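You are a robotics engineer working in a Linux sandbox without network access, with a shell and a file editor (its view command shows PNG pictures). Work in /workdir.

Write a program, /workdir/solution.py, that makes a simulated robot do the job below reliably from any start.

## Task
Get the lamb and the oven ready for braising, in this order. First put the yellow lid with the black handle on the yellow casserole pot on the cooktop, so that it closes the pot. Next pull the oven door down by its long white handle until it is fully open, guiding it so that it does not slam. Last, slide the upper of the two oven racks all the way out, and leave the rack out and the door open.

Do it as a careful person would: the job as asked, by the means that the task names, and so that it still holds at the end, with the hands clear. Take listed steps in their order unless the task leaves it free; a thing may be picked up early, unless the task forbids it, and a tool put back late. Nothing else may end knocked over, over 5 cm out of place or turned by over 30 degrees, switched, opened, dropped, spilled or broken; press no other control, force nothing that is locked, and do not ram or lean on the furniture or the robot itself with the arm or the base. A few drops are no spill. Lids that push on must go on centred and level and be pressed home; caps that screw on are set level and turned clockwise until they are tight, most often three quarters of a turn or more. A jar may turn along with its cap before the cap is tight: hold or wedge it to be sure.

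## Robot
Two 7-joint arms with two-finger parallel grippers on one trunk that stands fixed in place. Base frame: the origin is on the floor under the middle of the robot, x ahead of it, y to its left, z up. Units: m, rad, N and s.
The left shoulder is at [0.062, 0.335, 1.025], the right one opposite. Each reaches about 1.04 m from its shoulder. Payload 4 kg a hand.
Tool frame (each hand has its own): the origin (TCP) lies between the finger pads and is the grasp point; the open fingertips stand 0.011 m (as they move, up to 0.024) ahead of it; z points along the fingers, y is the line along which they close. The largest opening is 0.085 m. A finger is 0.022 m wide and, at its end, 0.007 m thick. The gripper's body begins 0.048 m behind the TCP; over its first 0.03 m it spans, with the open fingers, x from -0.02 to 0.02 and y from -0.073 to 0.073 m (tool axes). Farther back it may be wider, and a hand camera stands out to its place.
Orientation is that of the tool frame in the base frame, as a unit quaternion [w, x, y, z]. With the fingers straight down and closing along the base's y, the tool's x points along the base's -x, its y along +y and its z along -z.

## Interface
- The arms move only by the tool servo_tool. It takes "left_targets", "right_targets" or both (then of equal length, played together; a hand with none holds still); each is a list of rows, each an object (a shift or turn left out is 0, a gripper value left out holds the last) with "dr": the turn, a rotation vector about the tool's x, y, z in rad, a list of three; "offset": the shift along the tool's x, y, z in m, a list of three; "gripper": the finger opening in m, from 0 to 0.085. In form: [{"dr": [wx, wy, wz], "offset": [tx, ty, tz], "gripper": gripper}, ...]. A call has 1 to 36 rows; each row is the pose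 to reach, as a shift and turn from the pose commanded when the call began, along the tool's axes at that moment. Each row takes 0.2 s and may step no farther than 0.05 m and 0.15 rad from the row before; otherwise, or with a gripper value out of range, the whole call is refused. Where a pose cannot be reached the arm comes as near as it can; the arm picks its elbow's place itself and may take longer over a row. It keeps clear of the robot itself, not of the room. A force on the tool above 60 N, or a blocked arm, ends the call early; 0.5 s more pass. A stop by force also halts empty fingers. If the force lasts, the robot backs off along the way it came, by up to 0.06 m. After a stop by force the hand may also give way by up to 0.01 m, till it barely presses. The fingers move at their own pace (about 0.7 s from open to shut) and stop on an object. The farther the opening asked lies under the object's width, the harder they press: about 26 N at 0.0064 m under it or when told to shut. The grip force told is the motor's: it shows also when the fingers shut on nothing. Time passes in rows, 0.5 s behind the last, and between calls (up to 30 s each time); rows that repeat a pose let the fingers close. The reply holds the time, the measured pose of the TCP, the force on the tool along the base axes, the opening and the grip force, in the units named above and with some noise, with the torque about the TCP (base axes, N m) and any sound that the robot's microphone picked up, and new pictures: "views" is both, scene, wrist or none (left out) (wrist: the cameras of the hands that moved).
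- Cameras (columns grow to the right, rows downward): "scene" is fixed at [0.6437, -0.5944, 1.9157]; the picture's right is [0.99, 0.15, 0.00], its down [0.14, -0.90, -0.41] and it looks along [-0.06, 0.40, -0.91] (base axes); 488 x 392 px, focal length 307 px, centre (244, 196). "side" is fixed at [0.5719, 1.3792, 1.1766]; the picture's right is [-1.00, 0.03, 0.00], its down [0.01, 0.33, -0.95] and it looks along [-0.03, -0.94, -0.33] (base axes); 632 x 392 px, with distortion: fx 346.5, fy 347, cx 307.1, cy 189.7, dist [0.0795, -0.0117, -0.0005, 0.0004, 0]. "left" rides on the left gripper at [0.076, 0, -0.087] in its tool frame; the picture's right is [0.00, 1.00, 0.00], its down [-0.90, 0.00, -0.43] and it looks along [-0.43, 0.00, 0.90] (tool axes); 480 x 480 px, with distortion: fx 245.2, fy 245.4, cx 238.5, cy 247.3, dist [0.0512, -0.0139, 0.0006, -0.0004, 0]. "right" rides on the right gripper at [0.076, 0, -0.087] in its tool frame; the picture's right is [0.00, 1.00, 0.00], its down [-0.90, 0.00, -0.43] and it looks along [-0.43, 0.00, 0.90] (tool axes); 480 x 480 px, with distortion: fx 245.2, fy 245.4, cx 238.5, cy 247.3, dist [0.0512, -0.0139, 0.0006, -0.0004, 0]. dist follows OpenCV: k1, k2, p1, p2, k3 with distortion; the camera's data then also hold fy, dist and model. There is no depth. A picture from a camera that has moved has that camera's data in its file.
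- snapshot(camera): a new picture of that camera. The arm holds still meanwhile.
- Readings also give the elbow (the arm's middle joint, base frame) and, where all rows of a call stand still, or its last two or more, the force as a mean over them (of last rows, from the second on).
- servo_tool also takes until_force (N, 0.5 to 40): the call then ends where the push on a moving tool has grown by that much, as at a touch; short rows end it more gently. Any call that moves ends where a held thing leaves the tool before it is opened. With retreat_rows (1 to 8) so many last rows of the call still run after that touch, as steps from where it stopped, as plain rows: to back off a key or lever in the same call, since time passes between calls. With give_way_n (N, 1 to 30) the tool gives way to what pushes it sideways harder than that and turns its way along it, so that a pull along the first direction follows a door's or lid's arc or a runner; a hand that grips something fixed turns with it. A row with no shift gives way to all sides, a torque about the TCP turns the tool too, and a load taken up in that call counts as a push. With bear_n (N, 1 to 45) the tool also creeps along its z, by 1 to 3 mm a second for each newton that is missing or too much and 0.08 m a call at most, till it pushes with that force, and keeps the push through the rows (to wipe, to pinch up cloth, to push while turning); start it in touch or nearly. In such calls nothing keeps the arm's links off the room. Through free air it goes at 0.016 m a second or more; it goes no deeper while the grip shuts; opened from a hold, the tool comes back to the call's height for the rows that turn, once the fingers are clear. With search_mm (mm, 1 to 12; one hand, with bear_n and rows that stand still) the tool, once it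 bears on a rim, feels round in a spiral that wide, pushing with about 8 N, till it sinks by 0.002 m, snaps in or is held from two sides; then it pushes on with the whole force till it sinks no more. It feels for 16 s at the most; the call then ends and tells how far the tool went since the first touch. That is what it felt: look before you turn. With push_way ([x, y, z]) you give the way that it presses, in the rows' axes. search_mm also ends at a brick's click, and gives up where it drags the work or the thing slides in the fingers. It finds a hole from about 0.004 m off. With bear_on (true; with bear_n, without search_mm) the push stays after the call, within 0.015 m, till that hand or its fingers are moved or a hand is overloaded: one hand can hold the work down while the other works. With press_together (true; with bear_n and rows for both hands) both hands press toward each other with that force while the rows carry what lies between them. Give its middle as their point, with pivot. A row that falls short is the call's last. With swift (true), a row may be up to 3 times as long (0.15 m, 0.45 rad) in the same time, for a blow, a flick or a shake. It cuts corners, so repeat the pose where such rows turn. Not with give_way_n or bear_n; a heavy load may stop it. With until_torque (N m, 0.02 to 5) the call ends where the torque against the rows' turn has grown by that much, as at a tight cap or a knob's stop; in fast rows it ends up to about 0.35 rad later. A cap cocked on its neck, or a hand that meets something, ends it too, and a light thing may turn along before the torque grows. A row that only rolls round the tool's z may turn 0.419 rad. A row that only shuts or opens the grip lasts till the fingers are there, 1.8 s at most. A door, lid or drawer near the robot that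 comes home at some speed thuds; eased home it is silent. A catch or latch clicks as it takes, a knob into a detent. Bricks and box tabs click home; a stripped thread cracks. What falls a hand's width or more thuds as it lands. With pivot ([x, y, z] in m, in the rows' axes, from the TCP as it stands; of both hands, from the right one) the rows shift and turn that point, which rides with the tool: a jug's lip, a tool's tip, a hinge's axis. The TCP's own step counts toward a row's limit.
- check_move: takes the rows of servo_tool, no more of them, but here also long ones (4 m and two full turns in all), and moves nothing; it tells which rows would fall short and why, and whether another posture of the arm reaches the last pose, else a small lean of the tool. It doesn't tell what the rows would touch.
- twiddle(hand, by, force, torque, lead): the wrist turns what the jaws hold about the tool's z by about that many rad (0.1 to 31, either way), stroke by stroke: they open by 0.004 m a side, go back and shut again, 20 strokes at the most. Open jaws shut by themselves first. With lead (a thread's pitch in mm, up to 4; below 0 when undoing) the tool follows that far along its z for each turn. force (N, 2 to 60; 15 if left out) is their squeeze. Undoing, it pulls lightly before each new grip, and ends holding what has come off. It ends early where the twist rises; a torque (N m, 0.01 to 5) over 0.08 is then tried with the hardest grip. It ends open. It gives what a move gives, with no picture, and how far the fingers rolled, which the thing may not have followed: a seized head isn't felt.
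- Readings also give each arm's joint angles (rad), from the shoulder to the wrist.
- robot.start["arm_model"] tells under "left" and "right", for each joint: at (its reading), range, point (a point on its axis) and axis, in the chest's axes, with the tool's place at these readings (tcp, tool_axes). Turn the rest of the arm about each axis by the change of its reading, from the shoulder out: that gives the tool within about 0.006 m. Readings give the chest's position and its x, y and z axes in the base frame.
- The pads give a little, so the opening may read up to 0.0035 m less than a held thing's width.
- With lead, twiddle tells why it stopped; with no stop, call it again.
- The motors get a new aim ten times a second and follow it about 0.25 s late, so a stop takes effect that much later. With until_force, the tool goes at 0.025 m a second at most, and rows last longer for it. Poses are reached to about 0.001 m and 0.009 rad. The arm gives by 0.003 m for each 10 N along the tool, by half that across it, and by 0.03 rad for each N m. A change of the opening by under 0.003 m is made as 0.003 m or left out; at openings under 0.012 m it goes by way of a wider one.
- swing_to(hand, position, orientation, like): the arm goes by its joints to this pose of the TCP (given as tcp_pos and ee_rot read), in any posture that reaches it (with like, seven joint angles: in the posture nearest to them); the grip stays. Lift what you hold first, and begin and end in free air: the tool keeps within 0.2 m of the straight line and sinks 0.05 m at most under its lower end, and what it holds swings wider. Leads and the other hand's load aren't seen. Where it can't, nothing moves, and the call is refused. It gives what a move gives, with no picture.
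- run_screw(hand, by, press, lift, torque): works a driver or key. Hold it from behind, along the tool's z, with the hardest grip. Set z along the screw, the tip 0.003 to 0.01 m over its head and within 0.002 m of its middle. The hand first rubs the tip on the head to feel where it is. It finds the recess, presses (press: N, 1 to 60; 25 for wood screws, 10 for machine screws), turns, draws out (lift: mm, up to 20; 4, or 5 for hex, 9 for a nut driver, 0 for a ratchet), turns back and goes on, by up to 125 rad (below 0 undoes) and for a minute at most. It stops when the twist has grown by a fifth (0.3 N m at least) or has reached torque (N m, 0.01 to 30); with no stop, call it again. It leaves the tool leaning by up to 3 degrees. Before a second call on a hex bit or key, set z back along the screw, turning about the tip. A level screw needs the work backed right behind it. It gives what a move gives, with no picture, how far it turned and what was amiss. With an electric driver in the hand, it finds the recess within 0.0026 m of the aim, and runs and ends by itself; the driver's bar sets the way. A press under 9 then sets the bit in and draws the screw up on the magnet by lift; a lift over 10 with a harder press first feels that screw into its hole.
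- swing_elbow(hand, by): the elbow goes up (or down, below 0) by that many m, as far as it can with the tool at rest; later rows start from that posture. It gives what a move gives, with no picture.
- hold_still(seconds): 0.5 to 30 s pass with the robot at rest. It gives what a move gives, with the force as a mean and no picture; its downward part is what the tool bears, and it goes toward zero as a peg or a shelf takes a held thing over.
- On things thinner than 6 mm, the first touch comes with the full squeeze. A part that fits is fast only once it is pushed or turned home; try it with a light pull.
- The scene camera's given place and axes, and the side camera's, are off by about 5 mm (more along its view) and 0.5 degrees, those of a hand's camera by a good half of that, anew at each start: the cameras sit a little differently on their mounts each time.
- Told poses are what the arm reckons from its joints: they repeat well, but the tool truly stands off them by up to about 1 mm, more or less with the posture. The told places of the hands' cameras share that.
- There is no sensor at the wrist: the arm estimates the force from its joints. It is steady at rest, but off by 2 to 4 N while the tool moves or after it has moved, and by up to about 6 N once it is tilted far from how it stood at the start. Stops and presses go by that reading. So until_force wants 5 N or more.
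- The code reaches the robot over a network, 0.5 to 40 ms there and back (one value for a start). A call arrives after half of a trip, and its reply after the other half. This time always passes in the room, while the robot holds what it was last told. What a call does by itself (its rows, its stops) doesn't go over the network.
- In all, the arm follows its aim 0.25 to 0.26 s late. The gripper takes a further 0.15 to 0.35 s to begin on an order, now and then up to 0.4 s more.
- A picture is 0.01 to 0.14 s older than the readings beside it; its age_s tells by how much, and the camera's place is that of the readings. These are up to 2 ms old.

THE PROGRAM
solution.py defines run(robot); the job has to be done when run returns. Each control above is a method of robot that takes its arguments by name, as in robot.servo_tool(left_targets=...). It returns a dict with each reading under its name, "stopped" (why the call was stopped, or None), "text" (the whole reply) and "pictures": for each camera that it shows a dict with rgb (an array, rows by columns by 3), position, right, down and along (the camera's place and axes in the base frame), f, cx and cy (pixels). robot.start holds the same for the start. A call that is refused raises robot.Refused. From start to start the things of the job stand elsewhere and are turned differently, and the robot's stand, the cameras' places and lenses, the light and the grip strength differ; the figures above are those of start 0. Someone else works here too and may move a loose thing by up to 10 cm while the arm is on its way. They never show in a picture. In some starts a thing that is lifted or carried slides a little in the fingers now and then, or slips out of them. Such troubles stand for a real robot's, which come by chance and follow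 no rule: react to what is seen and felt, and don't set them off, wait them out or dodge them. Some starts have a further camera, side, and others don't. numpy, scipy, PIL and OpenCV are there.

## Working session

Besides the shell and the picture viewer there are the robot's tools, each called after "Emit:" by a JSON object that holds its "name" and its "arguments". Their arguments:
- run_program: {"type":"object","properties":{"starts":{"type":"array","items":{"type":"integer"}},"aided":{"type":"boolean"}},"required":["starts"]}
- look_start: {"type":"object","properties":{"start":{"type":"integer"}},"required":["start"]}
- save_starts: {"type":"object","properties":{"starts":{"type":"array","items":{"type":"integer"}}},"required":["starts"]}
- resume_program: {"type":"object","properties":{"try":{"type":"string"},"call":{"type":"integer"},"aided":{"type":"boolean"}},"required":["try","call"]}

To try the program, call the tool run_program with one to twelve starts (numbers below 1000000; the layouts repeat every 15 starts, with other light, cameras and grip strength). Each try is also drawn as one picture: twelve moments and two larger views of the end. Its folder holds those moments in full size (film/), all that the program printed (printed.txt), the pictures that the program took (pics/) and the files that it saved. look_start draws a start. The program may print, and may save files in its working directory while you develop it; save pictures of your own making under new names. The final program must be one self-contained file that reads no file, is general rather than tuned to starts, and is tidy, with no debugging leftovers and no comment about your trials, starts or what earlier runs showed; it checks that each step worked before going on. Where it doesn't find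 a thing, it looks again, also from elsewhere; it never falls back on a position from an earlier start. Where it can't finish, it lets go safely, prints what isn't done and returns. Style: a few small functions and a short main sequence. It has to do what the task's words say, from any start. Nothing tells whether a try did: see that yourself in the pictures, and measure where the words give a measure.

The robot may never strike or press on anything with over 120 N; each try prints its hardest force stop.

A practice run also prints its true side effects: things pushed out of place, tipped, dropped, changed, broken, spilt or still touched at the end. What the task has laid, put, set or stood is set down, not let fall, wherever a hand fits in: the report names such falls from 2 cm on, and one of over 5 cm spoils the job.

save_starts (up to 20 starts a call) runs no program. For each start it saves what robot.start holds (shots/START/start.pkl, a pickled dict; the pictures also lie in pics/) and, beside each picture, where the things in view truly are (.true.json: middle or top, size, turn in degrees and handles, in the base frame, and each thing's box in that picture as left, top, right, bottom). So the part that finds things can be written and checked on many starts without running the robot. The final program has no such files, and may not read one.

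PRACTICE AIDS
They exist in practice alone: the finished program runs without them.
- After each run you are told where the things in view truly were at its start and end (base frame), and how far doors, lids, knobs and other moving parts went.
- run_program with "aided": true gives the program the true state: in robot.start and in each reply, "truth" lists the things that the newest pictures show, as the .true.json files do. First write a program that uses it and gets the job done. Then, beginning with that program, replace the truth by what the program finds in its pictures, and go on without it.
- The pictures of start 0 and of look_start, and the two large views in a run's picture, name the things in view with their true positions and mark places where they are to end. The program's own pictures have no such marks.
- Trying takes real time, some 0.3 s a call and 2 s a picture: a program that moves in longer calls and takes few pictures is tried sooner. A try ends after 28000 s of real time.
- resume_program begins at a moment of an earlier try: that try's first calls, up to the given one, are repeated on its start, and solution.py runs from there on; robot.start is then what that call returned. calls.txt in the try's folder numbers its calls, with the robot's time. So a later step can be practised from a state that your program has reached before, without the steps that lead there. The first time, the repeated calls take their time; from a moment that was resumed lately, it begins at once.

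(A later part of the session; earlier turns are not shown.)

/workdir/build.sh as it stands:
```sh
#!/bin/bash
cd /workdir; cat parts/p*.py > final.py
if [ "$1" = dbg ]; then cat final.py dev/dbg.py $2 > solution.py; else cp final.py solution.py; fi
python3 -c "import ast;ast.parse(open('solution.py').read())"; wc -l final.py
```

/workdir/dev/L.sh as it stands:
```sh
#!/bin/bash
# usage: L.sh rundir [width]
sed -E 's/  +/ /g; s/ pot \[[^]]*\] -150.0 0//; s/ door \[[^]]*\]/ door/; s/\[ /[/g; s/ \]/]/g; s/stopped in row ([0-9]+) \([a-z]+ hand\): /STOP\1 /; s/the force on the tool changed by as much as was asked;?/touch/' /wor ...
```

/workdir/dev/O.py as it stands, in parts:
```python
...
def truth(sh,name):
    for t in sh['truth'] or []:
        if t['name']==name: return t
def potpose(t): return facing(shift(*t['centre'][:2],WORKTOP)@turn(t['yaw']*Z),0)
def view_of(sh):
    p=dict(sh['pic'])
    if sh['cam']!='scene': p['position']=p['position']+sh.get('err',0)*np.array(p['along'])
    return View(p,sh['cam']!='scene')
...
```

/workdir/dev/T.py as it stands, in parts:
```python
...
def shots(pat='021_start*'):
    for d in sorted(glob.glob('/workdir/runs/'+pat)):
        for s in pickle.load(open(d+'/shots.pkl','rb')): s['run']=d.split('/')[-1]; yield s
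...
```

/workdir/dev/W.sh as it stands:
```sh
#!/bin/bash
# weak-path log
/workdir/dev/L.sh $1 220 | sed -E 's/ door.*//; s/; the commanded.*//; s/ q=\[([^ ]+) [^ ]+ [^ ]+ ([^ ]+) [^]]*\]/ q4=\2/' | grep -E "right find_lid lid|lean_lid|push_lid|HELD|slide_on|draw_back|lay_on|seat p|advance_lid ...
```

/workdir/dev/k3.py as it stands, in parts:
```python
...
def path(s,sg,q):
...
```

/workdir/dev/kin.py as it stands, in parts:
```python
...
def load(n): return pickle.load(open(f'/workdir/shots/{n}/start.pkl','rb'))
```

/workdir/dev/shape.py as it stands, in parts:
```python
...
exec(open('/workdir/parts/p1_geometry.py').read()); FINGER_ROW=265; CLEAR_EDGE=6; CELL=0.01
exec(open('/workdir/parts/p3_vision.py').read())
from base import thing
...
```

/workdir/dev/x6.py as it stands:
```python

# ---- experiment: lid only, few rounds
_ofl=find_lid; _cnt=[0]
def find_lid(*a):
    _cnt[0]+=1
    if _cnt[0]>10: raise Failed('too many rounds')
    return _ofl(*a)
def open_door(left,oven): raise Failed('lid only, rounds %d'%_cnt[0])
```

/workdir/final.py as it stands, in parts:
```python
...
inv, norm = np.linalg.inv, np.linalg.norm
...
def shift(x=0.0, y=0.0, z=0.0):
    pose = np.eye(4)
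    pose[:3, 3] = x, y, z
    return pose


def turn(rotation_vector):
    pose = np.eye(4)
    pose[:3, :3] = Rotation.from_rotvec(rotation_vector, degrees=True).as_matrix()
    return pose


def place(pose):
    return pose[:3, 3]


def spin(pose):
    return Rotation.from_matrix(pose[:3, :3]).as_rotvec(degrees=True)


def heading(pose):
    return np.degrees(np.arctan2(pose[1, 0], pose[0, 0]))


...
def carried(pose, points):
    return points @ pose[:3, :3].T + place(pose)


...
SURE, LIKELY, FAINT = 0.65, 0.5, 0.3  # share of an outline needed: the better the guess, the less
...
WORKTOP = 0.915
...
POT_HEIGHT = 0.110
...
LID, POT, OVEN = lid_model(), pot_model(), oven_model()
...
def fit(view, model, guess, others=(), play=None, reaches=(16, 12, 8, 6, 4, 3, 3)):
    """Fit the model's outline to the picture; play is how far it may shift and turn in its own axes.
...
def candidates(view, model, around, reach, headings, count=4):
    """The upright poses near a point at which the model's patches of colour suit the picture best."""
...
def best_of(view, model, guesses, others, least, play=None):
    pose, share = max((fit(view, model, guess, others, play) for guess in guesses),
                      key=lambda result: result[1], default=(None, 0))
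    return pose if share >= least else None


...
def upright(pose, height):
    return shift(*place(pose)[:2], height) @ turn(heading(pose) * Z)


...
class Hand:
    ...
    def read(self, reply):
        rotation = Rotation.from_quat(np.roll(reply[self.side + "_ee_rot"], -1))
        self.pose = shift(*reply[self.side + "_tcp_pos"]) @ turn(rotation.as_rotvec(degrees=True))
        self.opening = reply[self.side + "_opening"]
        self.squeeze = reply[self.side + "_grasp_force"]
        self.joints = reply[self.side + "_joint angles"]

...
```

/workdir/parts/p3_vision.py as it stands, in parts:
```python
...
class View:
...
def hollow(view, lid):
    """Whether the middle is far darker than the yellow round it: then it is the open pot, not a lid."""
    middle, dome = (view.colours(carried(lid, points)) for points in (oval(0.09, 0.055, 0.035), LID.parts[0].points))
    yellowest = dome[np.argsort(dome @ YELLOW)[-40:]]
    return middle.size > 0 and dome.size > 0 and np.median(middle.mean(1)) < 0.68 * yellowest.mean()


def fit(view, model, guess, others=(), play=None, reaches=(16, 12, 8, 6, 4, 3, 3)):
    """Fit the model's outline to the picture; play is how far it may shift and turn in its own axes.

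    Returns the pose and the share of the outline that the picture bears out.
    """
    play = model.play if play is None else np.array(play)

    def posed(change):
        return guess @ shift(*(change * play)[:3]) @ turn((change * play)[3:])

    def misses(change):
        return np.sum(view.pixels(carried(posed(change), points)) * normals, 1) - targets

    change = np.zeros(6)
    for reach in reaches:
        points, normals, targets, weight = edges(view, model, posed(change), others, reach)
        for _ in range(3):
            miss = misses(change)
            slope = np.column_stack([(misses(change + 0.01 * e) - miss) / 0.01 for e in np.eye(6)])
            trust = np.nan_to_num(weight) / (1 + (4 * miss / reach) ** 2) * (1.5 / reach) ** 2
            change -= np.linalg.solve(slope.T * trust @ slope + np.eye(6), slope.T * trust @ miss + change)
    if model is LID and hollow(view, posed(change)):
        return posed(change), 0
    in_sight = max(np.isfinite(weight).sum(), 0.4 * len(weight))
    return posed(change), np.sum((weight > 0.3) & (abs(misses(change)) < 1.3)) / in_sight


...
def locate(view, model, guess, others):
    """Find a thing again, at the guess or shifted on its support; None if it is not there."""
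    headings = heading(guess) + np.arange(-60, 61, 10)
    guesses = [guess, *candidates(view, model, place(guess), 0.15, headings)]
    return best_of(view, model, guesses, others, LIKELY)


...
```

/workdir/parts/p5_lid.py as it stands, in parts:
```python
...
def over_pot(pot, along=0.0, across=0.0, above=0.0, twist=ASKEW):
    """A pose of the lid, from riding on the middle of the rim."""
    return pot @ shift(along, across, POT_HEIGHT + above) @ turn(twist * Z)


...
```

```bash
cd /workdir && cat > dev/Q.py <<'E'
import sys,glob,time; sys.path.insert(0,'/workdir/dev')
from O import *
def old(view,model,guess,others):
    headings = heading(guess) + np.arange(-60, 61, 10)
    return best_of(view, model, [guess, *candidates(view, model, place(guess), 0.15, headings)], others, LIKELY)
def new(view,model,guess,others):
    headings = heading(guess) + np.arange(-60, 61, 10)
    return best_of(view, model, [*(shift(z=z)@guess for z in (0,-0.007,0.007)), *candidates(view, model, place(guess), 0.15, headings)], others, LIKELY)
def quick(view,guess,others,dzs):
    return max((fit(view,POT,shift(z=z)@guess,others) for z in dzs),key=lambda r:r[1])
seen=set(); rng=np.random.default_rng(0); bad={}
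part=int(sys.argv[1])
dirs=[d for d in sorted(glob.glob('/workdir/runs/0[45]*'),reverse=True)]
k=0
for d in dirs:
    st=d.split('start')[-1]
    if st in seen: continue
    try: S=pickle.load(open(d+'/shots.pkl','rb'))
    except: continue
    L=[i for i,sh in enumerate(S) if sh['cam']=='left' and sh['tag'] in('close_pot',) and truth(sh,'casserole pot')]
    if not L: continue
    seen.add(st); k+=1
    if k%2!=part: continue
    sh=S[L[0]]; v=view_of(sh); T=potpose(truth(sh,'casserole pot'))
    ref,rs=quick(v,T,(),(-.01,-.005,0,.005,.01))
    out=[]
    for dz in (-0.012,-0.008,-0.004,0,0.004,0.008,0.012):
        g=shift(*rng.normal(0,0.004,2),dz)@ref; g=upright(g,place(g)[2])
        r=[]
        for name,dzs in (('1',(0,)),('3',(0,-.007,.007))):
            p,s=quick(v,g,(),dzs); e=1000*norm(place(p)-place(ref)); r.append('%d'%e)
            if e>4: bad[name]=bad.get(name,0)+1
        out.append('/'.join(r))
    print(st,'ref z %.0f s %.2f'%(1000*(place(ref)[2]-WORKTOP),rs),out,flush=True)
print(bad)
E
(python3 dev/Q.py 0 > /tmp/q0 & python3 dev/Q.py 1 > /tmp/q1; wait); cat /tmp/q0 /tmp/q1
```

```text
43 ref z -3 s 0.82 ['0/0', '0/0', '0/0', '0/0', '0/0', '0/0', '0/0']
39 ref z 0 s 0.82 ['0/0', '0/0', '0/0', '0/0', '0/0', '1/1', '1/1']
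37 ref z 1 s 0.84 ['0/0', '0/0', '0/0', '0/0', '0/0', '1/0', '1/1']
13 ref z 6 s 0.85 ['24/24', '19/0', '0/0', '0/0', '0/0', '0/0', '0/1']
46 ref z -1 s 0.84 ['0/0', '0/0', '0/0', '0/0', '0/0', '0/1', '1/1']
44 ref z 3 s 0.84 ['0/0', '0/0', '0/0', '0/0', '0/0', '0/0', '1/1']
40 ref z 3 s 0.86 ['0/0', '0/0', '0/0', '0/0', '0/0', '0/0', '0/0']
36 ref z 1 s 0.85 ['0/0', '0/0', '0/0', '0/0', '0/0', '0/0', '1/1']
32 ref z -2 s 0.81 ['0/0', '0/0', '0/0', '0/0', '0/0', '0/0', '0/0']
28 ref z 1 s 0.82 ['0/0', '0/0', '0/0', '0/0', '0/0', '0/0', '1/1']
27 ref z 4 s 0.82 ['0/0', '0/0', '0/0', '0/0', '0/0', '0/0', '1/1']
25 ref z -1 s 0.84 ['0/0', '0/0', '0/0', '0/0', '0/0', '0/0', '0/0']
62 ref z 0 s 0.82 ['0/0', '0/0', '0/0', '0/0', '0/0', '0/1', '1/1']
72 ref z 3 s 0.85 ['0/0', '0/0', '0/0', '0/0', '0/0', '0/0', '1/1']
51 ref z 1 s 0.85 ['0/0', '0/0', '0/0', '0/0', '0/0', '0/0', '1/0']
{'1': 2, '3': 1}
8 ref z 5 s 0.85 ['0/0', '0/0', '0/0', '0/0', '0/0', '0/0', '1/1']
41 ref z 1 s 0.90 ['0/0', '0/0', '0/0', '0/0', '0/0', '0/0', '1/0']
38 ref z 2 s 0.85 ['0/0', '0/0', '0/0', '0/0', '0/0', '1/1', '1/1']
29 ref z 3 s 0.84 ['0/0', '0/0', '0/0', '0/0', '0/0', '0/0', '1/1']
48 ref z 1 s 0.81 ['0/0', '0/0', '0/0', '0/0', '0/0', '1/1', '1/1']
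45 ref z -8 s 0.85 ['0/0', '0/0', '0/0', '0/0', '0/0', '0/0', '0/0']
42 ref z 0 s 0.79 ['0/0', '0/0', '0/0', '0/0', '0/0', '1/1', '1/1']
35 ref z 11 s 0.85 ['0/0', '0/0', '0/0', '0/0', '0/0', '1/1', '1/1']
34 ref z 2 s 0.82 ['0/0', '0/0', '0/0', '0/0', '0/0', '1/0', '1/1']
31 ref z 6 s 0.84 ['0/0', '0/0', '0/0', '0/0', '0/0', '0/0', '1/1']
33 ref z 2 s 0.85 ['0/0', '0/0', '0/0', '0/0', '0/0', '0/0', '0/0']
26 ref z -3 s 0.85 ['0/0', '0/0', '0/0', '0/0', '0/0', '0/0', '0/0']
9 ref z 7 s 0.83 ['0/0', '0/0', '0/0', '0/0', '1/1', '1/1', '1/1']
2 ref z -0 s 0.82 ['0/0', '0/0', '0/0', '0/0', '0/0', '0/0', '1/1']
68 ref z 2 s 0.83 ['0/0', '0/0', '0/0', '0/0', '0/0', '0/0', '1/1']
{}
```

```bash
cd /workdir && python3 - <<'E'
p='parts/p3_vision.py'; s=open(p).read()
old="    guesses = [guess, *candidates(view, model, place(guess), 0.15, headings)]\n"
new="    guesses = [guess, shift(z=0.01) @ guess, *candidates(view, model, place(guess), 0.15, headings)]\n"
assert old in s; s=s.replace(old,new)
old="def fit(view, model"
new='''def sunk(lid, pot):
    """Whether the lid would reach deep into the pot's body, as no real one can."""
    x, y, z = carried(inv(pot) @ lid, LID.parts[0].points).T
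    return np.any((np.hypot(x / 0.12, y / 0.085) < 1) & (z < 0.4 * POT_HEIGHT))


def fit(view, model'''
assert old in s; s=s.replace(old,new,1)
old="    if model is LID and hollow(view, posed(change)):\n"
new="    if model is LID and (hollow(view, posed(change)) or any(sunk(posed(change), pot) for _, pot in others)):\n"
assert old in s; s=s.replace(old,new)
open(p,'w').write(s)
E
./build.sh dbg dev/x6.py; cat > dev/R.py <<'E'
import sys; sys.path.insert(0,'/workdir/dev')
from O import *
S=pickle.load(open(f'/workdir/runs/{sys.argv[1]}/shots.pkl','rb'))
for n in sys.argv[2:]:
    sh=S[int(n)]; view=view_of(sh); pot=potpose(truth(sh,'casserole pot')); t=truth(sh,'casserole lid'); print(t['centre'],t['yaw'],t.get('tilt'))
    stand=shift(0.599,-0.41,WORKTOP)@turn(18*Z)
    leaning = [over_pot(pot, along, across, -0.045) @ turn(-28 * Y) for along in (-0.25, -0.21, -0.17, -0.135) for across in (0, 0.04)]
    guesses = [guess for height in (0, POT_HEIGHT / 2, POT_HEIGHT) for guess in candidates(view, LID, place(stand) + height * Z, 0.5, np.arange(0, 180, 10), 2)]
    rolled=[over_pot(pot,-0.03,0.04*k)@turn(15*k*s*X) for k in (-1,1) for s in (1,-1)]
    for name,G in (('top',[over_pot(pot, twist=0)]),('lean',leaning),('cand',guesses),('roll',rolled)):
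        for g in G:
            p,s=fit(view,LID,g,[(POT,pot)])
            if s>0.3: print(name,place(g).round(3),'->',place(p).round(3),spin(p).round(0),round(s,2))
E
python3 dev/R.py 057_start13 17 19
```

```text
829 final.py
[0.931, -0.403, 1.056] -163.0 17
cand [ 0.919 -0.41   0.97 ] -> [ 0.94  -0.402  0.974] [7. 0. 9.] 0.38
cand [ 0.899 -0.41   1.025] -> [ 0.907 -0.403  1.046] [10.  5. 15.] 0.5
cand [ 0.929 -0.4    1.025] -> [ 0.928 -0.392  1.027] [17. -6. 16.] 0.51
roll [ 0.952 -0.394  1.025] -> [ 0.964 -0.386  0.999] [-1. -1. 17.] 0.51
roll [ 0.952 -0.394  1.025] -> [ 0.928 -0.392  1.027] [17. -6. 16.] 0.52
roll [ 0.912 -0.324  1.025] -> [ 0.905 -0.332  1.031] [-25.  -9.  15.] 0.44
[0.954, -0.42, 1.051] -166.0 20
cand [ 0.999 -0.29   0.97 ] -> [ 0.993 -0.291  0.971] [-9. -1.  8.] 0.35
cand [ 0.899 -0.33   1.025] -> [ 0.906 -0.33   1.024] [-6.  2. 17.] 0.49
cand [ 0.909 -0.43   1.025] -> [ 0.92  -0.424  1.031] [ 8.  2. 12.] 0.47
roll [ 0.963 -0.391  1.025] -> [ 0.956 -0.407  1.014] [20. -4. 14.] 0.66
roll [ 0.922 -0.322  1.025] -> [ 0.919 -0.309  1.027] [ 9.  6. 16.] 0.37
```

```bash
cd /workdir && cat dev/x9.py; grep -n "" runs/057_start13/calls.txt | sed -n '52,66p' | cut -c1-150; ./build.sh dbg "dev/x6.py dev/x9.py"
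```

```text
# lid only, from wherever the arms are
_ofp=find_pot
def find_pot(left,oven,others=()):
    tr=left.robot.snapshot(camera='scene')['truth']; tr=tr['things'] if isinstance(tr,dict) else tr
    t=[t for t in tr if t['name']=='casserole lid'][0]
    return _ofp(left,oven,[(LID,shift(*t['centre'][:2],t['centre'][2]-0.037)@turn(t['yaw']*Z))])
def run(robot):
    left, right = Hand(robot, "left"), Hand(robot, "right")
    try: close_pot(left,right,find_oven(left)); print('closed')
    except Failed as t: print('FAILED',t)
52:52 80.7 s servo_tool
53:53 82.6 s servo_tool
54:54 88.3 s servo_tool
55:55 89.8 s servo_tool
56:56 91.7 s servo_tool
57:57 92.8 s servo_tool
58:58 93.7 s servo_tool
59:59 94.5 s swing_to
60:60 94.5 s snapshot
61:61 95.6 s snapshot
62:62 98.2 s servo_tool
63:63 98.9 s servo_tool
64:64 99.8 s servo_tool
65:65 101.3 s servo_tool
66:66 102.0 s swing_to
829 final.py
```

Emit:
{"name": "resume_program", "arguments": {"try": "057_start13", "call": 57, "aided": true}}

```text
start 13: the program ran to its end; ended at 158 s after 46 calls; force stops 0; side effects: none; picture: runs/058_start13/film.png
truly, at the start (base frame, m): casserole lid middle [0.561, -0.337, 0.952], turned -138.0 degrees; casserole pot middle [0.958, -0.344, 0.97], turned -150.0 degrees; oven door middle [0.869, 0.092, 0.516], turned to -0.0 degrees (shut 0.0, open 88.0); front right burner knob middle [0.632, -0.108, 0.848], turned to 0.0 degrees (shut 0.0, open 190.0)
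truly, at the end (base frame, m): casserole lid middle [0.961, -0.351, 1.058], turned -149.0 degrees; casserole pot middle [0.963, -0.348, 0.97], turned -149.0 degrees; oven door middle [0.869, 0.092, 0.516], turned to -0.0 degrees (shut 0.0, open 88.0); back right burner knob middle [0.703, -0.038, 0.848], turned to 0.0 degrees (shut 0.0, open 190.0); front right burner knob middle [0.632, -0.108, 0.848], turned to 0.0 degrees (shut 0.0, open 190.0); oven dial middle [0.851, 0.111, 0.848], turned to 0.0 degrees (shut 0.0, open 240.0); pink cutting board middle [0.672, -0.672, 0.922], turned -135.0 degrees
truly, parts that move: oven door turns from 0 (shut) to 88 (open) degrees: -0 at the start, -0 to -0 on the way, -0 at the end; front right burner knob turns from 0 (shut) to 190 (open) degrees: 0 at the start, 0 to 0 on the way, 0 at the end; oven dial turns from 0 (shut) to 240 (open) degrees: 0 at the start, 0 to 0 on the way, 0 at the end; back left burner knob turns from 0 (shut) to 190 (open) degrees: 0 at the start, 0 to 0 on the way, 0 at the end; back right burner knob turns from 0 (shut) to 190 (open) degrees: 0 at the start, 0 to 0 on the way, 0 at the end; front left burner knob turns from 0 (shut) to 190 (open) degrees: 0 at the start, 0 to 0 on the way, 0 at the end; top kitchen unit drawer slides from 0 (shut) to 635 (open) mm: 0 at the start, 0 to 0 on the way, 0 at the end; second kitchen unit drawer slides from 0 (shut) to 635 (open) mm: 0 at the start, 0 to 0 on the way, 0 at the end
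closed
```

```bash
cd /workdir && dev/W.sh 058_start13 150; grep -A1 "find_lid" runs/058_start13/log.txt | grep -E "LOOK|lid \[" | cut -c1-170; ./build.sh dbg
```

```text
 LOOK 3 right find_lid lid [0.931, -0.403, 1.056] -163.0 17
 LOOK 10 left advance_lid lid [0.932, -0.406, 1.055] -163.0 18
 HELD off [-47. -29.7 -6.5] [14. -8.5 -11.1] aim-pot [-6.3 -1. -3.7] aimz 2.7
 128.2 r lay_on p=[0.7666 -0.4519 1.1179] F=[0.6 -2.2 -15.1] op=0.0216 q4=1.48 g19 
 LOOK 11 left lay_on lid [0.788, -0.446, 1.074] -163.0 6
 HELD off [-199.6 -4.7 12.7] [-0.3 6.6 -11.2] aim-pot [-6.8 0.4 8.2] aimz 16.1
 131.2 r lay_on p=[0.809 -0.4227 1.1176] F=[0.3 -0.3 -15.3] op=0.0219 q4=1.39 g21 
 134.4 r slide_on p=[0.9063 -0.3709 1.1096] F=[-0.5 -1. -9.6] op=0.0219 q4=1.04 g21 
 LOOK 12 left slide_on lid [0.931, -0.363, 1.062] -163.0 0
 HELD off [-31.3 -0.8 0.5] [-0.6 0.4 -11.9] aim-pot [-6.3 -1.1 13.5] aimz 19.9
 135.6 r slide_on p=[0.9241 -0.3654 1.1095] F=[0.1 -3.2 -8.] op=0.0219 q4=0.95 g21 
 138.1 r seat p=[0.9329 -0.3593 1.1091] F=[0.4 -3.4 -7.2] op=0.0219 q4=0.71 g21 
 HELD off [-3.5 1.1 0.1] [-1. 0.5 -1.5] aim-pot [-5.6 0.3 15.] aimz 20.0
 141.9 r seat p=[0.9369 -0.3596 1.1072] F=[2.7 1.1 -7.4] op=0.0219 q4=0.62 g21 
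 HELD off [0. 2.1 -1.5] [-0.2 0.3 -0.2] aim-pot [-5.3 -0.2 15.6] aimz 19.5
 145.6 r seat p=[0.9379 -0.3609 1.1079] F=[2.2 1.7 -6.8] op=0.0219 q4=0.61 g21 
 HELD off [-0.2 1.7 -1.2] [-0.9 -0.1 -0.1] aim-pot [-4.6 -0. 16.2] aimz 19.9
 149.6 r seat p=[0.9403 -0.3634 1.1089] F=[3.3 0.6 -6.8] op=0.0219 q4=0.58 g20 
 151.1 r set_down p=[0.939 -0.3638 1.1086] F=[2.3 -0.9 -4.4] op=0.0219 q4=0.6 g21 STOP5 touch the 
 LOOK 16 right find_lid lid [0.961, -0.351, 1.058] -149.0 0 pot [0.963, -0.348, 0.97] -149.0 0
 CLOSES True [-2.6 -1.7 1.1] [-1.3 0.1 -0.2]
   LOOK 3 right find_lid  lid [0.931, -0.403, 1.056] -163.0 17   pot [0.958, -0.344, 0.97] -150.0 0  door [0.869, 0.092, 0.516]   -0.0
       lid [ 0.9329 -0.3897  1.0233] 17.3 14.2 [0.6  0.54 0.29 0.24 0.19 0.1  0.02 0.01 0.01 0.   0.   0.   0.   0.   0.  ] 0.65
   LOOK 4 scene find_lid  lid [0.931, -0.403, 1.056] -163.0 17   pot [0.958, -0.344, 0.97] -150.0 0  door [0.869, 0.092, 0.516]   -0.0
       lid [ 0.9301 -0.383   1.0284] 15.0 5.6 [0.71 0.71 0.65 0.61 0.58 0.   0.   0.   0.   0.   0.   0.   0.   0.   0.  ] 0.65
   LOOK 16 right find_lid  lid [0.961, -0.351, 1.058] -149.0 0   pot [0.963, -0.348, 0.97] -149.0 0  door [0.869, 0.092, 0.516]   -0.0
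       lid [ 0.9685 -0.35    1.0205] 31.7 1.1 [0.9  0.88 0.88 0.58 0.46 0.36 0.06 0.01 0.   0.   0.   0.   0.   0.   0.  ] 0.65
829 final.py
```

Emit:
{"name": "run_program", "arguments": {"starts": [13,200,201,202,203,204,205,206,207,208,209,210], "aided": true}}

```text
start 13: the program ran to its end; ended at 247 s after 136 calls; force stops 0; side effects: none; picture: runs/059_start13/film.png
truly, at the start (base frame, m): casserole lid middle [0.561, -0.337, 0.952], turned -138.0 degrees; casserole pot middle [0.958, -0.344, 0.97], turned -150.0 degrees; oven door middle [0.869, 0.092, 0.516], turned to -0.0 degrees (shut 0.0, open 88.0); front right burner knob middle [0.632, -0.108, 0.848], turned to 0.0 degrees (shut 0.0, open 190.0)
truly, at the end (base frame, m): casserole lid middle [0.959, -0.347, 1.058], turned -150.0 degrees; casserole pot middle [0.958, -0.344, 0.97], turned -150.0 degrees; oven door middle [0.663, 0.298, 0.263], turned to 88.0 degrees (shut 0.0, open 88.0); upper oven rack middle [0.876, 0.086, 0.596], slid to 0.2685 (shut 0.0, open 0.27); oven dial middle [0.851, 0.111, 0.848], turned to 0.0 degrees (shut 0.0, open 240.0); back right burner knob middle [0.703, -0.038, 0.848], turned to 0.0 degrees (shut 0.0, open 190.0); front right burner knob middle [0.632, -0.108, 0.848], turned to 0.0 degrees (shut 0.0, open 190.0); pink cutting board middle [0.672, -0.672, 0.922], turned -135.0 degrees; back left burner knob middle [1.0, 0.259, 0.848], turned to 0.0 degrees (shut 0.0, open 190.0)
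truly, parts that move: oven door turns from 0 (shut) to 88 (open) degrees: -0 at the start, -0 to 88 on the way, 88 at the end; front right burner knob turns from 0 (shut) to 190 (open) degrees: 0 at the start, 0 to 0 on the way, 0 at the end; oven dial turns from 0 (shut) to 240 (open) degrees: 0 at the start, 0 to 0 on the way, 0 at the end; back left burner knob turns from 0 (shut) to 190 (open) degrees: 0 at the start, 0 to 0 on the way, 0 at the end; back right burner knob turns from 0 (shut) to 190 (open) degrees: 0 at the start, 0 to 0 on the way, 0 at the end; front left burner knob turns from 0 (shut) to 190 (open) degrees: 0 at the start, 0 to 0 on the way, 0 at the end; top kitchen unit drawer slides from 0 (shut) to 635 (open) mm: 0 at the start, 0 to 0 on the way, 0 at the end; second kitchen unit drawer slides from 0 (shut) to 635 (open) mm: 0 at the start, 0 to 0 on the way, 0 at the end
Starting over with the lid: stopped in row 4 (right hand): the held thing left the tool; the commanded pose is now the measured one
Starting over with the lid: stopped in row 3 (right hand): the held thing left the tool; the commanded pose is now the measured one
Done: the pot is closed, the door is open and the upper rack is out.

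start 200: the program ran to its end; ended at 213 s after 105 calls; force stops 0; side effects: none; picture: runs/059_start200/film.png
truly, at the start (base frame, m): casserole lid middle [0.454, -0.287, 0.952], turned 55.0 degrees; casserole pot middle [0.922, -0.38, 0.97], turned -150.0 degrees; oven door middle [0.834, 0.057, 0.516], turned to -0.0 degrees (shut 0.0, open 88.0); front right burner knob middle [0.597, -0.144, 0.848], turned to 0.0 degrees (shut 0.0, open 190.0)
truly, at the end (base frame, m): casserole lid middle [0.922, -0.379, 1.058], turned 30.0 degrees; casserole pot middle [0.922, -0.38, 0.97], turned -150.0 degrees; oven door middle [0.628, 0.262, 0.263], turned to 88.0 degrees (shut 0.0, open 88.0); upper oven rack middle [0.842, 0.049, 0.596], slid to 0.2672 (shut 0.0, open 0.27); oven dial middle [0.816, 0.075, 0.848], turned to 0.0 degrees (shut 0.0, open 240.0); back right burner knob middle [0.667, -0.073, 0.848], turned to 0.0 degrees (shut 0.0, open 190.0); front right burner knob middle [0.597, -0.144, 0.848], turned to 0.0 degrees (shut 0.0, open 190.0); pink cutting board middle [0.636, -0.707, 0.922], turned -135.0 degrees; back left burner knob middle [0.964, 0.224, 0.848], turned to 0.0 degrees (shut 0.0, open 190.0)
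truly, parts that move: oven door turns from 0 (shut) to 88 (open) degrees: -0 at the start, -0 to 88 on the way, 88 at the end; front right burner knob turns from 0 (shut) to 190 (open) degrees: 0 at the start, 0 to 0 on the way, 0 at the end; oven dial turns from 0 (shut) to 240 (open) degrees: 0 at the start, 0 to 0 on the way, 0 at the end; back left burner knob turns from 0 (shut) to 190 (open) degrees: 0 at the start, 0 to 0 on the way, 0 at the end; back right burner knob turns from 0 (shut) to 190 (open) degrees: 0 at the start, 0 to 0 on the way, 0 at the end; front left burner knob turns from 0 (shut) to 190 (open) degrees: 0 at the start, 0 to 0 on the way, 0 at the end; top kitchen unit drawer slides from 0 (shut) to 635 (open) mm: 0 at the start, 0 to 0 on the way, 0 at the end; second kitchen unit drawer slides from 0 (shut) to 635 (open) mm: 0 at the start, 0 to 0 on the way, 0 at the end
Done: the pot is closed, the door is open and the upper rack is out.

start 201: the program ran to its end; ended at 175 s after 76 calls; force stops 0; side effects: none; picture: runs/059_start201/film.png
truly, at the start (base frame, m): casserole lid middle [0.52, -0.262, 0.952], turned -73.0 degrees; casserole pot middle [0.958, -0.344, 0.97], turned -150.0 degrees; oven door middle [0.869, 0.092, 0.516], turned to -0.0 degrees (shut 0.0, open 88.0); front right burner knob middle [0.632, -0.108, 0.848], turned to 0.0 degrees (shut 0.0, open 190.0)
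truly, at the end (base frame, m): casserole lid middle [0.956, -0.344, 1.058], turned -150.0 degrees; casserole pot middle [0.958, -0.344, 0.97], turned -150.0 degrees; oven door middle [0.663, 0.298, 0.263], turned to 88.0 degrees (shut 0.0, open 88.0); upper oven rack middle [0.875, 0.087, 0.596], slid to 0.27 (shut 0.0, open 0.27); oven dial middle [0.851, 0.111, 0.848], turned to 0.0 degrees (shut 0.0, open 240.0); back right burner knob middle [0.703, -0.038, 0.848], turned to 0.0 degrees (shut 0.0, open 190.0); front right burner knob middle [0.632, -0.108, 0.848], turned to 0.0 degrees (shut 0.0, open 190.0); pink cutting board middle [0.672, -0.672, 0.922], turned -135.0 degrees; back left burner knob middle [1.0, 0.259, 0.848], turned to 0.0 degrees (shut 0.0, open 190.0)
truly, parts that move: oven door turns from 0 (shut) to 88 (open) degrees: -0 at the start, -0 to 88 on the way, 88 at the end; front right burner knob turns from 0 (shut) to 190 (open) degrees: 0 at the start, 0 to 0 on the way, 0 at the end; oven dial turns from 0 (shut) to 240 (open) degrees: 0 at the start, 0 to 0 on the way, 0 at the end; back right burner knob turns from 0 (shut) to 190 (open) degrees: 0 at the start, 0 to 0 on the way, 0 at the end; back left burner knob turns from 0 (shut) to 190 (open) degrees: 0 at the start, 0 to 0 on the way, 0 at the end; front left burner knob turns from 0 (shut) to 190 (open) degrees: 0 at the start, 0 to 0 on the way, 0 at the end; top kitchen unit drawer slides from 0 (shut) to 635 (open) mm: 0 at the start, 0 to 0 on the way, 0 at the end; second kitchen unit drawer slides from 0 (shut) to 635 (open) mm: 0 at the start, 0 to 0 on the way, 0 at the end
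Done: the pot is closed, the door is open and the upper rack is out.

start 202: the program ran to its end; ended at 173 s after 82 calls; force stops 0; side effects: none; picture: runs/059_start202/film.png
truly, at the start (base frame, m): casserole lid middle [0.425, -0.368, 0.952], turned 48.0 degrees; casserole pot middle [0.958, -0.344, 0.97], turned -150.0 degrees; oven door middle [0.869, 0.092, 0.516], turned to -0.0 degrees (shut 0.0, open 88.0); front right burner knob middle [0.632, -0.108, 0.848], turned to 0.0 degrees (shut 0.0, open 190.0)
truly, at the end (base frame, m): casserole lid middle [0.959, -0.347, 1.058], turned 30.0 degrees; casserole pot middle [0.958, -0.344, 0.97], turned -150.0 degrees; oven door middle [0.663, 0.298, 0.263], turned to 88.0 degrees (shut 0.0, open 88.0); upper oven rack middle [0.875, 0.087, 0.596], slid to 0.27 (shut 0.0, open 0.27); oven dial middle [0.851, 0.111, 0.848], turned to 0.0 degrees (shut 0.0, open 240.0); back right burner knob middle [0.703, -0.038, 0.848], turned to 0.0 degrees (shut 0.0, open 190.0); front right burner knob middle [0.632, -0.108, 0.848], turned to 0.0 degrees (shut 0.0, open 190.0); pink cutting board middle [0.672, -0.672, 0.922], turned -135.0 degrees; back left burner knob middle [1.0, 0.259, 0.848], turned to 0.0 degrees (shut 0.0, open 190.0)
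truly, parts that move: oven door turns from 0 (shut) to 88 (open) degrees: -0 at the start, -0 to 88 on the way, 88 at the end; front right burner knob turns from 0 (shut) to 190 (open) degrees: 0 at the start, 0 to 0 on the way, 0 at the end; oven dial turns from 0 (shut) to 240 (open) degrees: 0 at the start, 0 to 0 on the way, 0 at the end; back left burner knob turns from 0 (shut) to 190 (open) degrees: 0 at the start, 0 to 0 on the way, 0 at the end; back right burner knob turns from 0 (shut) to 190 (open) degrees: 0 at the start, 0 to 0 on the way, 0 at the end; front left burner knob turns from 0 (shut) to 190 (open) degrees: 0 at the start, 0 to 0 on the way, 0 at the end; top kitchen unit drawer slides from 0 (shut) to 635 (open) mm: 0 at the start, 0 to 0 on the way, 0 at the end; second kitchen unit drawer slides from 0 (shut) to 635 (open) mm: 0 at the start, 0 to 0 on the way, 0 at the end
Done: the pot is closed, the door is open and the upper rack is out.

start 203: the program ran to its end; ended at 171 s after 76 calls; force stops 0; side effects: none; picture: runs/059_start203/film.png
truly, at the start (base frame, m): casserole lid middle [0.388, -0.37, 0.952], turned 134.0 degrees; casserole pot middle [0.958, -0.345, 0.97], turned -150.0 degrees; oven door middle [0.869, 0.092, 0.516], turned to -0.0 degrees (shut 0.0, open 88.0); front right burner knob middle [0.632, -0.109, 0.848], turned to 0.0 degrees (shut 0.0, open 190.0)
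truly, at the end (base frame, m): casserole lid middle [0.956, -0.347, 1.058], turned -151.0 degrees; casserole pot middle [0.958, -0.345, 0.97], turned -150.0 degrees; oven door middle [0.663, 0.298, 0.263], turned to 88.0 degrees (shut 0.0, open 88.0); upper oven rack middle [0.875, 0.087, 0.596], slid to 0.27 (shut 0.0, open 0.27); oven dial middle [0.851, 0.111, 0.848], turned to 0.0 degrees (shut 0.0, open 240.0); back right burner knob middle [0.703, -0.038, 0.848], turned to 0.0 degrees (shut 0.0, open 190.0); front right burner knob middle [0.632, -0.109, 0.848], turned to 0.0 degrees (shut 0.0, open 190.0); pink cutting board middle [0.672, -0.672, 0.922], turned -135.0 degrees; back left burner knob middle [1.0, 0.259, 0.848], turned to 0.0 degrees (shut 0.0, open 190.0)
truly, parts that move: oven door turns from 0 (shut) to 88 (open) degrees: -0 at the start, -0 to 88 on the way, 88 at the end; front right burner knob turns from 0 (shut) to 190 (open) degrees: 0 at the start, 0 to 0 on the way, 0 at the end; oven dial turns from 0 (shut) to 240 (open) degrees: 0 at the start, 0 to 0 on the way, 0 at the end; back right burner knob turns from 0 (shut) to 190 (open) degrees: 0 at the start, 0 to 0 on the way, 0 at the end; back left burner knob turns from 0 (shut) to 190 (open) degrees: 0 at the start, 0 to 0 on the way, 0 at the end; front left burner knob turns from 0 (shut) to 190 (open) degrees: 0 at the start, 0 to 0 on the way, 0 at the end; top kitchen unit drawer slides from 0 (shut) to 635 (open) mm: 0 at the start, 0 to 0 on the way, 0 at the end; second kitchen unit drawer slides from 0 (shut) to 635 (open) mm: 0 at the start, 0 to 0 on the way, 0 at the end
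Done: the pot is closed, the door is open and the upper rack is out.

start 204: the program ran to its end; ended at 175 s after 78 calls; force stops 0; side effects: none; picture: runs/059_start204/film.png
truly, at the start (base frame, m): casserole lid middle [0.447, -0.454, 0.952], turned 46.0 degrees; casserole pot middle [0.958, -0.344, 0.97], turned -150.0 degrees; oven door middle [0.869, 0.092, 0.516], turned to -0.0 degrees (shut 0.0, open 88.0); front right burner knob middle [0.632, -0.108, 0.848], turned to 0.0 degrees (shut 0.0, open 190.0)
truly, at the end (base frame, m): casserole lid middle [0.959, -0.346, 1.058], turned 30.0 degrees; casserole pot middle [0.958, -0.344, 0.97], turned -150.0 degrees; oven door middle [0.663, 0.298, 0.263], turned to 88.0 degrees (shut 0.0, open 88.0); upper oven rack middle [0.875, 0.087, 0.596], slid to 0.27 (shut 0.0, open 0.27); oven dial middle [0.851, 0.111, 0.848], turned to 0.0 degrees (shut 0.0, open 240.0); back right burner knob middle [0.703, -0.038, 0.848], turned to 0.0 degrees (shut 0.0, open 190.0); front right burner knob middle [0.632, -0.108, 0.848], turned to 0.0 degrees (shut 0.0, open 190.0); pink cutting board middle [0.672, -0.672, 0.922], turned -135.0 degrees; back left burner knob middle [1.0, 0.259, 0.848], turned to 0.0 degrees (shut 0.0, open 190.0)
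truly, parts that move: oven door turns from 0 (shut) to 88 (open) degrees: -0 at the start, -0 to 88 on the way, 88 at the end; front right burner knob turns from 0 (shut) to 190 (open) degrees: 0 at the start, 0 to 0 on the way, 0 at the end; oven dial turns from 0 (shut) to 240 (open) degrees: 0 at the start, 0 to 0 on the way, 0 at the end; back left burner knob turns from 0 (shut) to 190 (open) degrees: 0 at the start, 0 to 0 on the way, 0 at the end; back right burner knob turns from 0 (shut) to 190 (open) degrees: 0 at the start, 0 to 0 on the way, 0 at the end; front left burner knob turns from 0 (shut) to 190 (open) degrees: 0 at the start, 0 to 0 on the way, 0 at the end; top kitchen unit drawer slides from 0 (shut) to 635 (open) mm: 0 at the start, 0 to 0 on the way, 0 at the end; second kitchen unit drawer slides from 0 (shut) to 635 (open) mm: 0 at the start, 0 to 0 on the way, 0 at the end
Done: the pot is closed, the door is open and the upper rack is out.

start 205: the program ran to its end; ended at 178 s after 78 calls; force stops 0; side effects: none; picture: runs/059_start205/film.png
truly, at the start (base frame, m): casserole lid middle [0.434, -0.378, 0.952], turned 116.0 degrees; casserole pot middle [0.922, -0.38, 0.97], turned -150.0 degrees; oven door middle [0.834, 0.057, 0.516], turned to -0.0 degrees (shut 0.0, open 88.0); front right burner knob middle [0.597, -0.144, 0.848], turned to 0.0 degrees (shut 0.0, open 190.0)
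truly, at the end (base frame, m): casserole lid middle [0.922, -0.382, 1.058], turned -150.0 degrees; casserole pot middle [0.922, -0.38, 0.97], turned -150.0 degrees; oven door middle [0.628, 0.262, 0.263], turned to 88.0 degrees (shut 0.0, open 88.0); upper oven rack middle [0.84, 0.051, 0.596], slid to 0.27 (shut 0.0, open 0.27); oven dial middle [0.816, 0.075, 0.848], turned to 0.0 degrees (shut 0.0, open 240.0); back right burner knob middle [0.667, -0.073, 0.848], turned to 0.0 degrees (shut 0.0, open 190.0); front right burner knob middle [0.597, -0.144, 0.848], turned to 0.0 degrees (shut 0.0, open 190.0); pink cutting board middle [0.636, -0.707, 0.922], turned -135.0 degrees; back left burner knob middle [0.964, 0.224, 0.848], turned to 0.0 degrees (shut 0.0, open 190.0)
truly, parts that move: oven door turns from 0 (shut) to 88 (open) degrees: -0 at the start, -0 to 88 on the way, 88 at the end; front right burner knob turns from 0 (shut) to 190 (open) degrees: 0 at the start, 0 to 0 on the way, 0 at the end; oven dial turns from 0 (shut) to 240 (open) degrees: 0 at the start, 0 to 0 on the way, 0 at the end; back right burner knob turns from 0 (shut) to 190 (open) degrees: 0 at the start, 0 to 0 on the way, 0 at the end; back left burner knob turns from 0 (shut) to 190 (open) degrees: 0 at the start, 0 to 0 on the way, 0 at the end; front left burner knob turns from 0 (shut) to 190 (open) degrees: 0 at the start, 0 to 0 on the way, 0 at the end; top kitchen unit drawer slides from 0 (shut) to 635 (open) mm: 0 at the start, 0 to 0 on the way, 0 at the end; second kitchen unit drawer slides from 0 (shut) to 635 (open) mm: 0 at the start, 0 to 0 on the way, 0 at the end
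Done: the pot is closed, the door is open and the upper rack is out.

start 206: the program ran to its end; ended at 173 s after 76 calls; force stops 0; side effects: none; picture: runs/059_start206/film.png
truly, at the start (base frame, m): casserole lid middle [0.458, -0.363, 0.952], turned -66.0 degrees; casserole pot middle [0.958, -0.345, 0.97], turned -150.0 degrees; oven door middle [0.869, 0.092, 0.516], turned to -0.0 degrees (shut 0.0, open 88.0); front right burner knob middle [0.632, -0.109, 0.848], turned to 0.0 degrees (shut 0.0, open 190.0)
truly, at the end (base frame, m): casserole lid middle [0.956, -0.346, 1.058], turned 29.0 degrees; casserole pot middle [0.958, -0.345, 0.97], turned -150.0 degrees; oven door middle [0.663, 0.298, 0.263], turned to 88.0 degrees (shut 0.0, open 88.0); upper oven rack middle [0.875, 0.087, 0.596], slid to 0.27 (shut 0.0, open 0.27); oven dial middle [0.851, 0.111, 0.848], turned to 0.0 degrees (shut 0.0, open 240.0); back right burner knob middle [0.703, -0.038, 0.848], turned to 0.0 degrees (shut 0.0, open 190.0); front right burner knob middle [0.632, -0.109, 0.848], turned to 0.0 degrees (shut 0.0, open 190.0); pink cutting board middle [0.672, -0.672, 0.922], turned -135.0 degrees; back left burner knob middle [1.0, 0.259, 0.848], turned to 0.0 degrees (shut 0.0, open 190.0)
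truly, parts that move: oven door turns from 0 (shut) to 88 (open) degrees: -0 at the start, -0 to 88 on the way, 88 at the end; front right burner knob turns from 0 (shut) to 190 (open) degrees: 0 at the start, 0 to 0 on the way, 0 at the end; oven dial turns from 0 (shut) to 240 (open) degrees: 0 at the start, 0 to 0 on the way, 0 at the end; back right burner knob turns from 0 (shut) to 190 (open) degrees: 0 at the start, 0 to 0 on the way, 0 at the end; back left burner knob turns from 0 (shut) to 190 (open) degrees: 0 at the start, 0 to 0 on the way, 0 at the end; front left burner knob turns from 0 (shut) to 190 (open) degrees: 0 at the start, 0 to 0 on the way, 0 at the end; top kitchen unit drawer slides from 0 (shut) to 635 (open) mm: 0 at the start, 0 to 0 on the way, 0 at the end; second kitchen unit drawer slides from 0 (shut) to 635 (open) mm: 0 at the start, 0 to 0 on the way, 0 at the end
Done: the pot is closed, the door is open and the upper rack is out.

start 207: the program ran to its end; ended at 192 s after 91 calls; force stops 0; side effects: none; picture: runs/059_start207/film.png
truly, at the start (base frame, m): casserole lid middle [0.443, -0.431, 0.952], turned 135.0 degrees; casserole pot middle [0.958, -0.344, 0.97], turned -150.0 degrees; oven door middle [0.869, 0.092, 0.516], turned to -0.0 degrees (shut 0.0, open 88.0); front right burner knob middle [0.632, -0.108, 0.848], turned to 0.0 degrees (shut 0.0, open 190.0)
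truly, at the end (base frame, m): casserole lid middle [0.958, -0.343, 1.058], turned -149.0 degrees; casserole pot middle [0.958, -0.344, 0.97], turned -150.0 degrees; oven door middle [0.663, 0.298, 0.263], turned to 88.0 degrees (shut 0.0, open 88.0); upper oven rack middle [0.875, 0.087, 0.596], slid to 0.27 (shut 0.0, open 0.27); oven dial middle [0.851, 0.111, 0.848], turned to 0.0 degrees (shut 0.0, open 240.0); back right burner knob middle [0.703, -0.038, 0.848], turned to 0.0 degrees (shut 0.0, open 190.0); front right burner knob middle [0.632, -0.108, 0.848], turned to 0.0 degrees (shut 0.0, open 190.0); pink cutting board middle [0.672, -0.672, 0.922], turned -135.0 degrees; back left burner knob middle [1.0, 0.259, 0.848], turned to 0.0 degrees (shut 0.0, open 190.0)
truly, parts that move: oven door turns from 0 (shut) to 88 (open) degrees: -0 at the start, -0 to 88 on the way, 88 at the end; front right burner knob turns from 0 (shut) to 190 (open) degrees: 0 at the start, 0 to 0 on the way, 0 at the end; oven dial turns from 0 (shut) to 240 (open) degrees: 0 at the start, 0 to 0 on the way, 0 at the end; back right burner knob turns from 0 (shut) to 190 (open) degrees: 0 at the start, 0 to 0 on the way, 0 at the end; back left burner knob turns from 0 (shut) to 190 (open) degrees: 0 at the start, 0 to 0 on the way, 0 at the end; front left burner knob turns from 0 (shut) to 190 (open) degrees: 0 at the start, 0 to 0 on the way, 0 at the end; top kitchen unit drawer slides from 0 (shut) to 635 (open) mm: 0 at the start, 0 to 0 on the way, 0 at the end; second kitchen unit drawer slides from 0 (shut) to 635 (open) mm: 0 at the start, 0 to 0 on the way, 0 at the end
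Starting over with the lid: stopped in row 6 (right hand): the held thing left the tool; the commanded pose is now the measured one
Done: the pot is closed, the door is open and the upper rack is out.

start 208: the program ran to its end; ended at 208 s after 105 calls; force stops 0; side effects: none; picture: runs/059_start208/film.png
truly, at the start (base frame, m): casserole lid middle [0.561, -0.337, 0.952], turned -138.0 degrees; casserole pot middle [0.958, -0.344, 0.97], turned -150.0 degrees; oven door middle [0.869, 0.092, 0.516], turned to -0.0 degrees (shut 0.0, open 88.0)
truly, at the end (base frame, m): casserole lid middle [0.957, -0.345, 1.058], turned -151.0 degrees; casserole pot middle [0.958, -0.344, 0.97], turned -150.0 degrees; oven door middle [0.663, 0.298, 0.263], turned to 88.0 degrees (shut 0.0, open 88.0); upper oven rack middle [0.875, 0.087, 0.596], slid to 0.27 (shut 0.0, open 0.27); oven dial middle [0.851, 0.111, 0.848], turned to 0.0 degrees (shut 0.0, open 240.0); back right burner knob middle [0.703, -0.038, 0.848], turned to 0.0 degrees (shut 0.0, open 190.0); front right burner knob middle [0.632, -0.108, 0.848], turned to 0.0 degrees (shut 0.0, open 190.0); pink cutting board middle [0.672, -0.672, 0.922], turned -135.0 degrees; back left burner knob middle [1.0, 0.259, 0.848], turned to 0.0 degrees (shut 0.0, open 190.0)
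truly, parts that move: oven door turns from 0 (shut) to 88 (open) degrees: -0 at the start, -0 to 88 on the way, 88 at the end; oven dial turns from 0 (shut) to 240 (open) degrees: 0 at the start, 0 to 0 on the way, 0 at the end; back right burner knob turns from 0 (shut) to 190 (open) degrees: 0 at the start, 0 to 0 on the way, 0 at the end; back left burner knob turns from 0 (shut) to 190 (open) degrees: 0 at the start, 0 to 0 on the way, 0 at the end; front right burner knob turns from 0 (shut) to 190 (open) degrees: 0 at the start, 0 to 0 on the way, 0 at the end; front left burner knob turns from 0 (shut) to 190 (open) degrees: 0 at the start, 0 to 0 on the way, 0 at the end; top kitchen unit drawer slides from 0 (shut) to 635 (open) mm: 0 at the start, 0 to 0 on the way, 0 at the end; second kitchen unit drawer slides from 0 (shut) to 635 (open) mm: 0 at the start, 0 to 0 on the way, 0 at the end
Done: the pot is closed, the door is open and the upper rack is out.

start 209: the program ran to its end; ended at 199 s after 95 calls; force stops 0; side effects: none; picture: runs/059_start209/film.png
truly, at the start (base frame, m): casserole lid middle [0.491, -0.386, 0.952], turned -120.0 degrees; casserole pot middle [0.922, -0.38, 0.97], turned -150.0 degrees; oven door middle [0.834, 0.057, 0.516], turned to -0.0 degrees (shut 0.0, open 88.0); front right burner knob middle [0.597, -0.144, 0.848], turned to 0.0 degrees (shut 0.0, open 190.0)
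truly, at the end (base frame, m): casserole lid middle [0.921, -0.378, 1.058], turned -149.0 degrees; casserole pot middle [0.922, -0.379, 0.97], turned -149.0 degrees; oven door middle [0.628, 0.263, 0.263], turned to 88.0 degrees (shut 0.0, open 88.0); upper oven rack middle [0.84, 0.051, 0.596], slid to 0.27 (shut 0.0, open 0.27); oven dial middle [0.816, 0.075, 0.848], turned to 0.0 degrees (shut 0.0, open 240.0); back right burner knob middle [0.667, -0.073, 0.848], turned to 0.0 degrees (shut 0.0, open 190.0); front right burner knob middle [0.597, -0.144, 0.848], turned to 0.0 degrees (shut 0.0, open 190.0); pink cutting board middle [0.637, -0.707, 0.922], turned -135.0 degrees; back left burner knob middle [0.964, 0.224, 0.848], turned to 0.0 degrees (shut 0.0, open 190.0)
truly, parts that move: oven door turns from 0 (shut) to 88 (open) degrees: -0 at the start, -0 to 88 on the way, 88 at the end; front right burner knob turns from 0 (shut) to 190 (open) degrees: 0 at the start, 0 to 0 on the way, 0 at the end; oven dial turns from 0 (shut) to 240 (open) degrees: 0 at the start, 0 to 0 on the way, 0 at the end; back right burner knob turns from 0 (shut) to 190 (open) degrees: 0 at the start, 0 to 0 on the way, 0 at the end; back left burner knob turns from 0 (shut) to 190 (open) degrees: 0 at the start, 0 to 0 on the way, 0 at the end; front left burner knob turns from 0 (shut) to 190 (open) degrees: 0 at the start, 0 to 0 on the way, 0 at the end; top kitchen unit drawer slides from 0 (shut) to 635 (open) mm: 0 at the start, 0 to 0 on the way, 0 at the end; second kitchen unit drawer slides from 0 (shut) to 635 (open) mm: 0 at the start, 0 to 0 on the way, 0 at the end
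Starting over with the lid: stopped in row 5 (right hand): the held thing left the tool; the commanded pose is now the measured one
Done: the pot is closed, the door is open and the upper rack is out.

start 210: the program ran to its end; ended at 176 s after 78 calls; force stops 0; side effects: none; picture: runs/059_start210/film.png
truly, at the start (base frame, m): casserole lid middle [0.435, -0.354, 0.952], turned 27.0 degrees; casserole pot middle [0.922, -0.38, 0.97], turned -150.0 degrees; oven door middle [0.834, 0.057, 0.516], turned to -0.0 degrees (shut 0.0, open 88.0); front right burner knob middle [0.597, -0.144, 0.848], turned to 0.0 degrees (shut 0.0, open 190.0)
truly, at the end (base frame, m): casserole lid middle [0.922, -0.379, 1.058], turned 30.0 degrees; casserole pot middle [0.922, -0.38, 0.97], turned -150.0 degrees; oven door middle [0.628, 0.263, 0.263], turned to 88.0 degrees (shut 0.0, open 88.0); upper oven rack middle [0.84, 0.051, 0.596], slid to 0.27 (shut 0.0, open 0.27); oven dial middle [0.816, 0.075, 0.848], turned to 0.0 degrees (shut 0.0, open 240.0); back right burner knob middle [0.667, -0.073, 0.848], turned to 0.0 degrees (shut 0.0, open 190.0); front right burner knob middle [0.597, -0.144, 0.848], turned to 0.0 degrees (shut 0.0, open 190.0); pink cutting board middle [0.637, -0.707, 0.922], turned -135.0 degrees; back left burner knob middle [0.964, 0.224, 0.848], turned to 0.0 degrees (shut 0.0, open 190.0)
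truly, parts that move: oven door turns from 0 (shut) to 88 (open) degrees: -0 at the start, -0 to 88 on the way, 88 at the end; front right burner knob turns from 0 (shut) to 190 (open) degrees: 0 at the start, 0 to 0 on the way, 0 at the end; oven dial turns from 0 (shut) to 240 (open) degrees: 0 at the start, 0 to 0 on the way, 0 at the end; back right burner knob turns from 0 (shut) to 190 (open) degrees: 0 at the start, 0 to 0 on the way, 0 at the end; back left burner knob turns from 0 (shut) to 190 (open) degrees: 0 at the start, 0 to 0 on the way, 0 at the end; front left burner knob turns from 0 (shut) to 190 (open) degrees: 0 at the start, 0 to 0 on the way, 0 at the end; top kitchen unit drawer slides from 0 (shut) to 635 (open) mm: 0 at the start, 0 to 0 on the way, 0 at the end; second kitchen unit drawer slides from 0 (shut) to 635 (open) mm: 0 at the start, 0 to 0 on the way, 0 at the end
Done: the pot is closed, the door is open and the upper rack is out.
```

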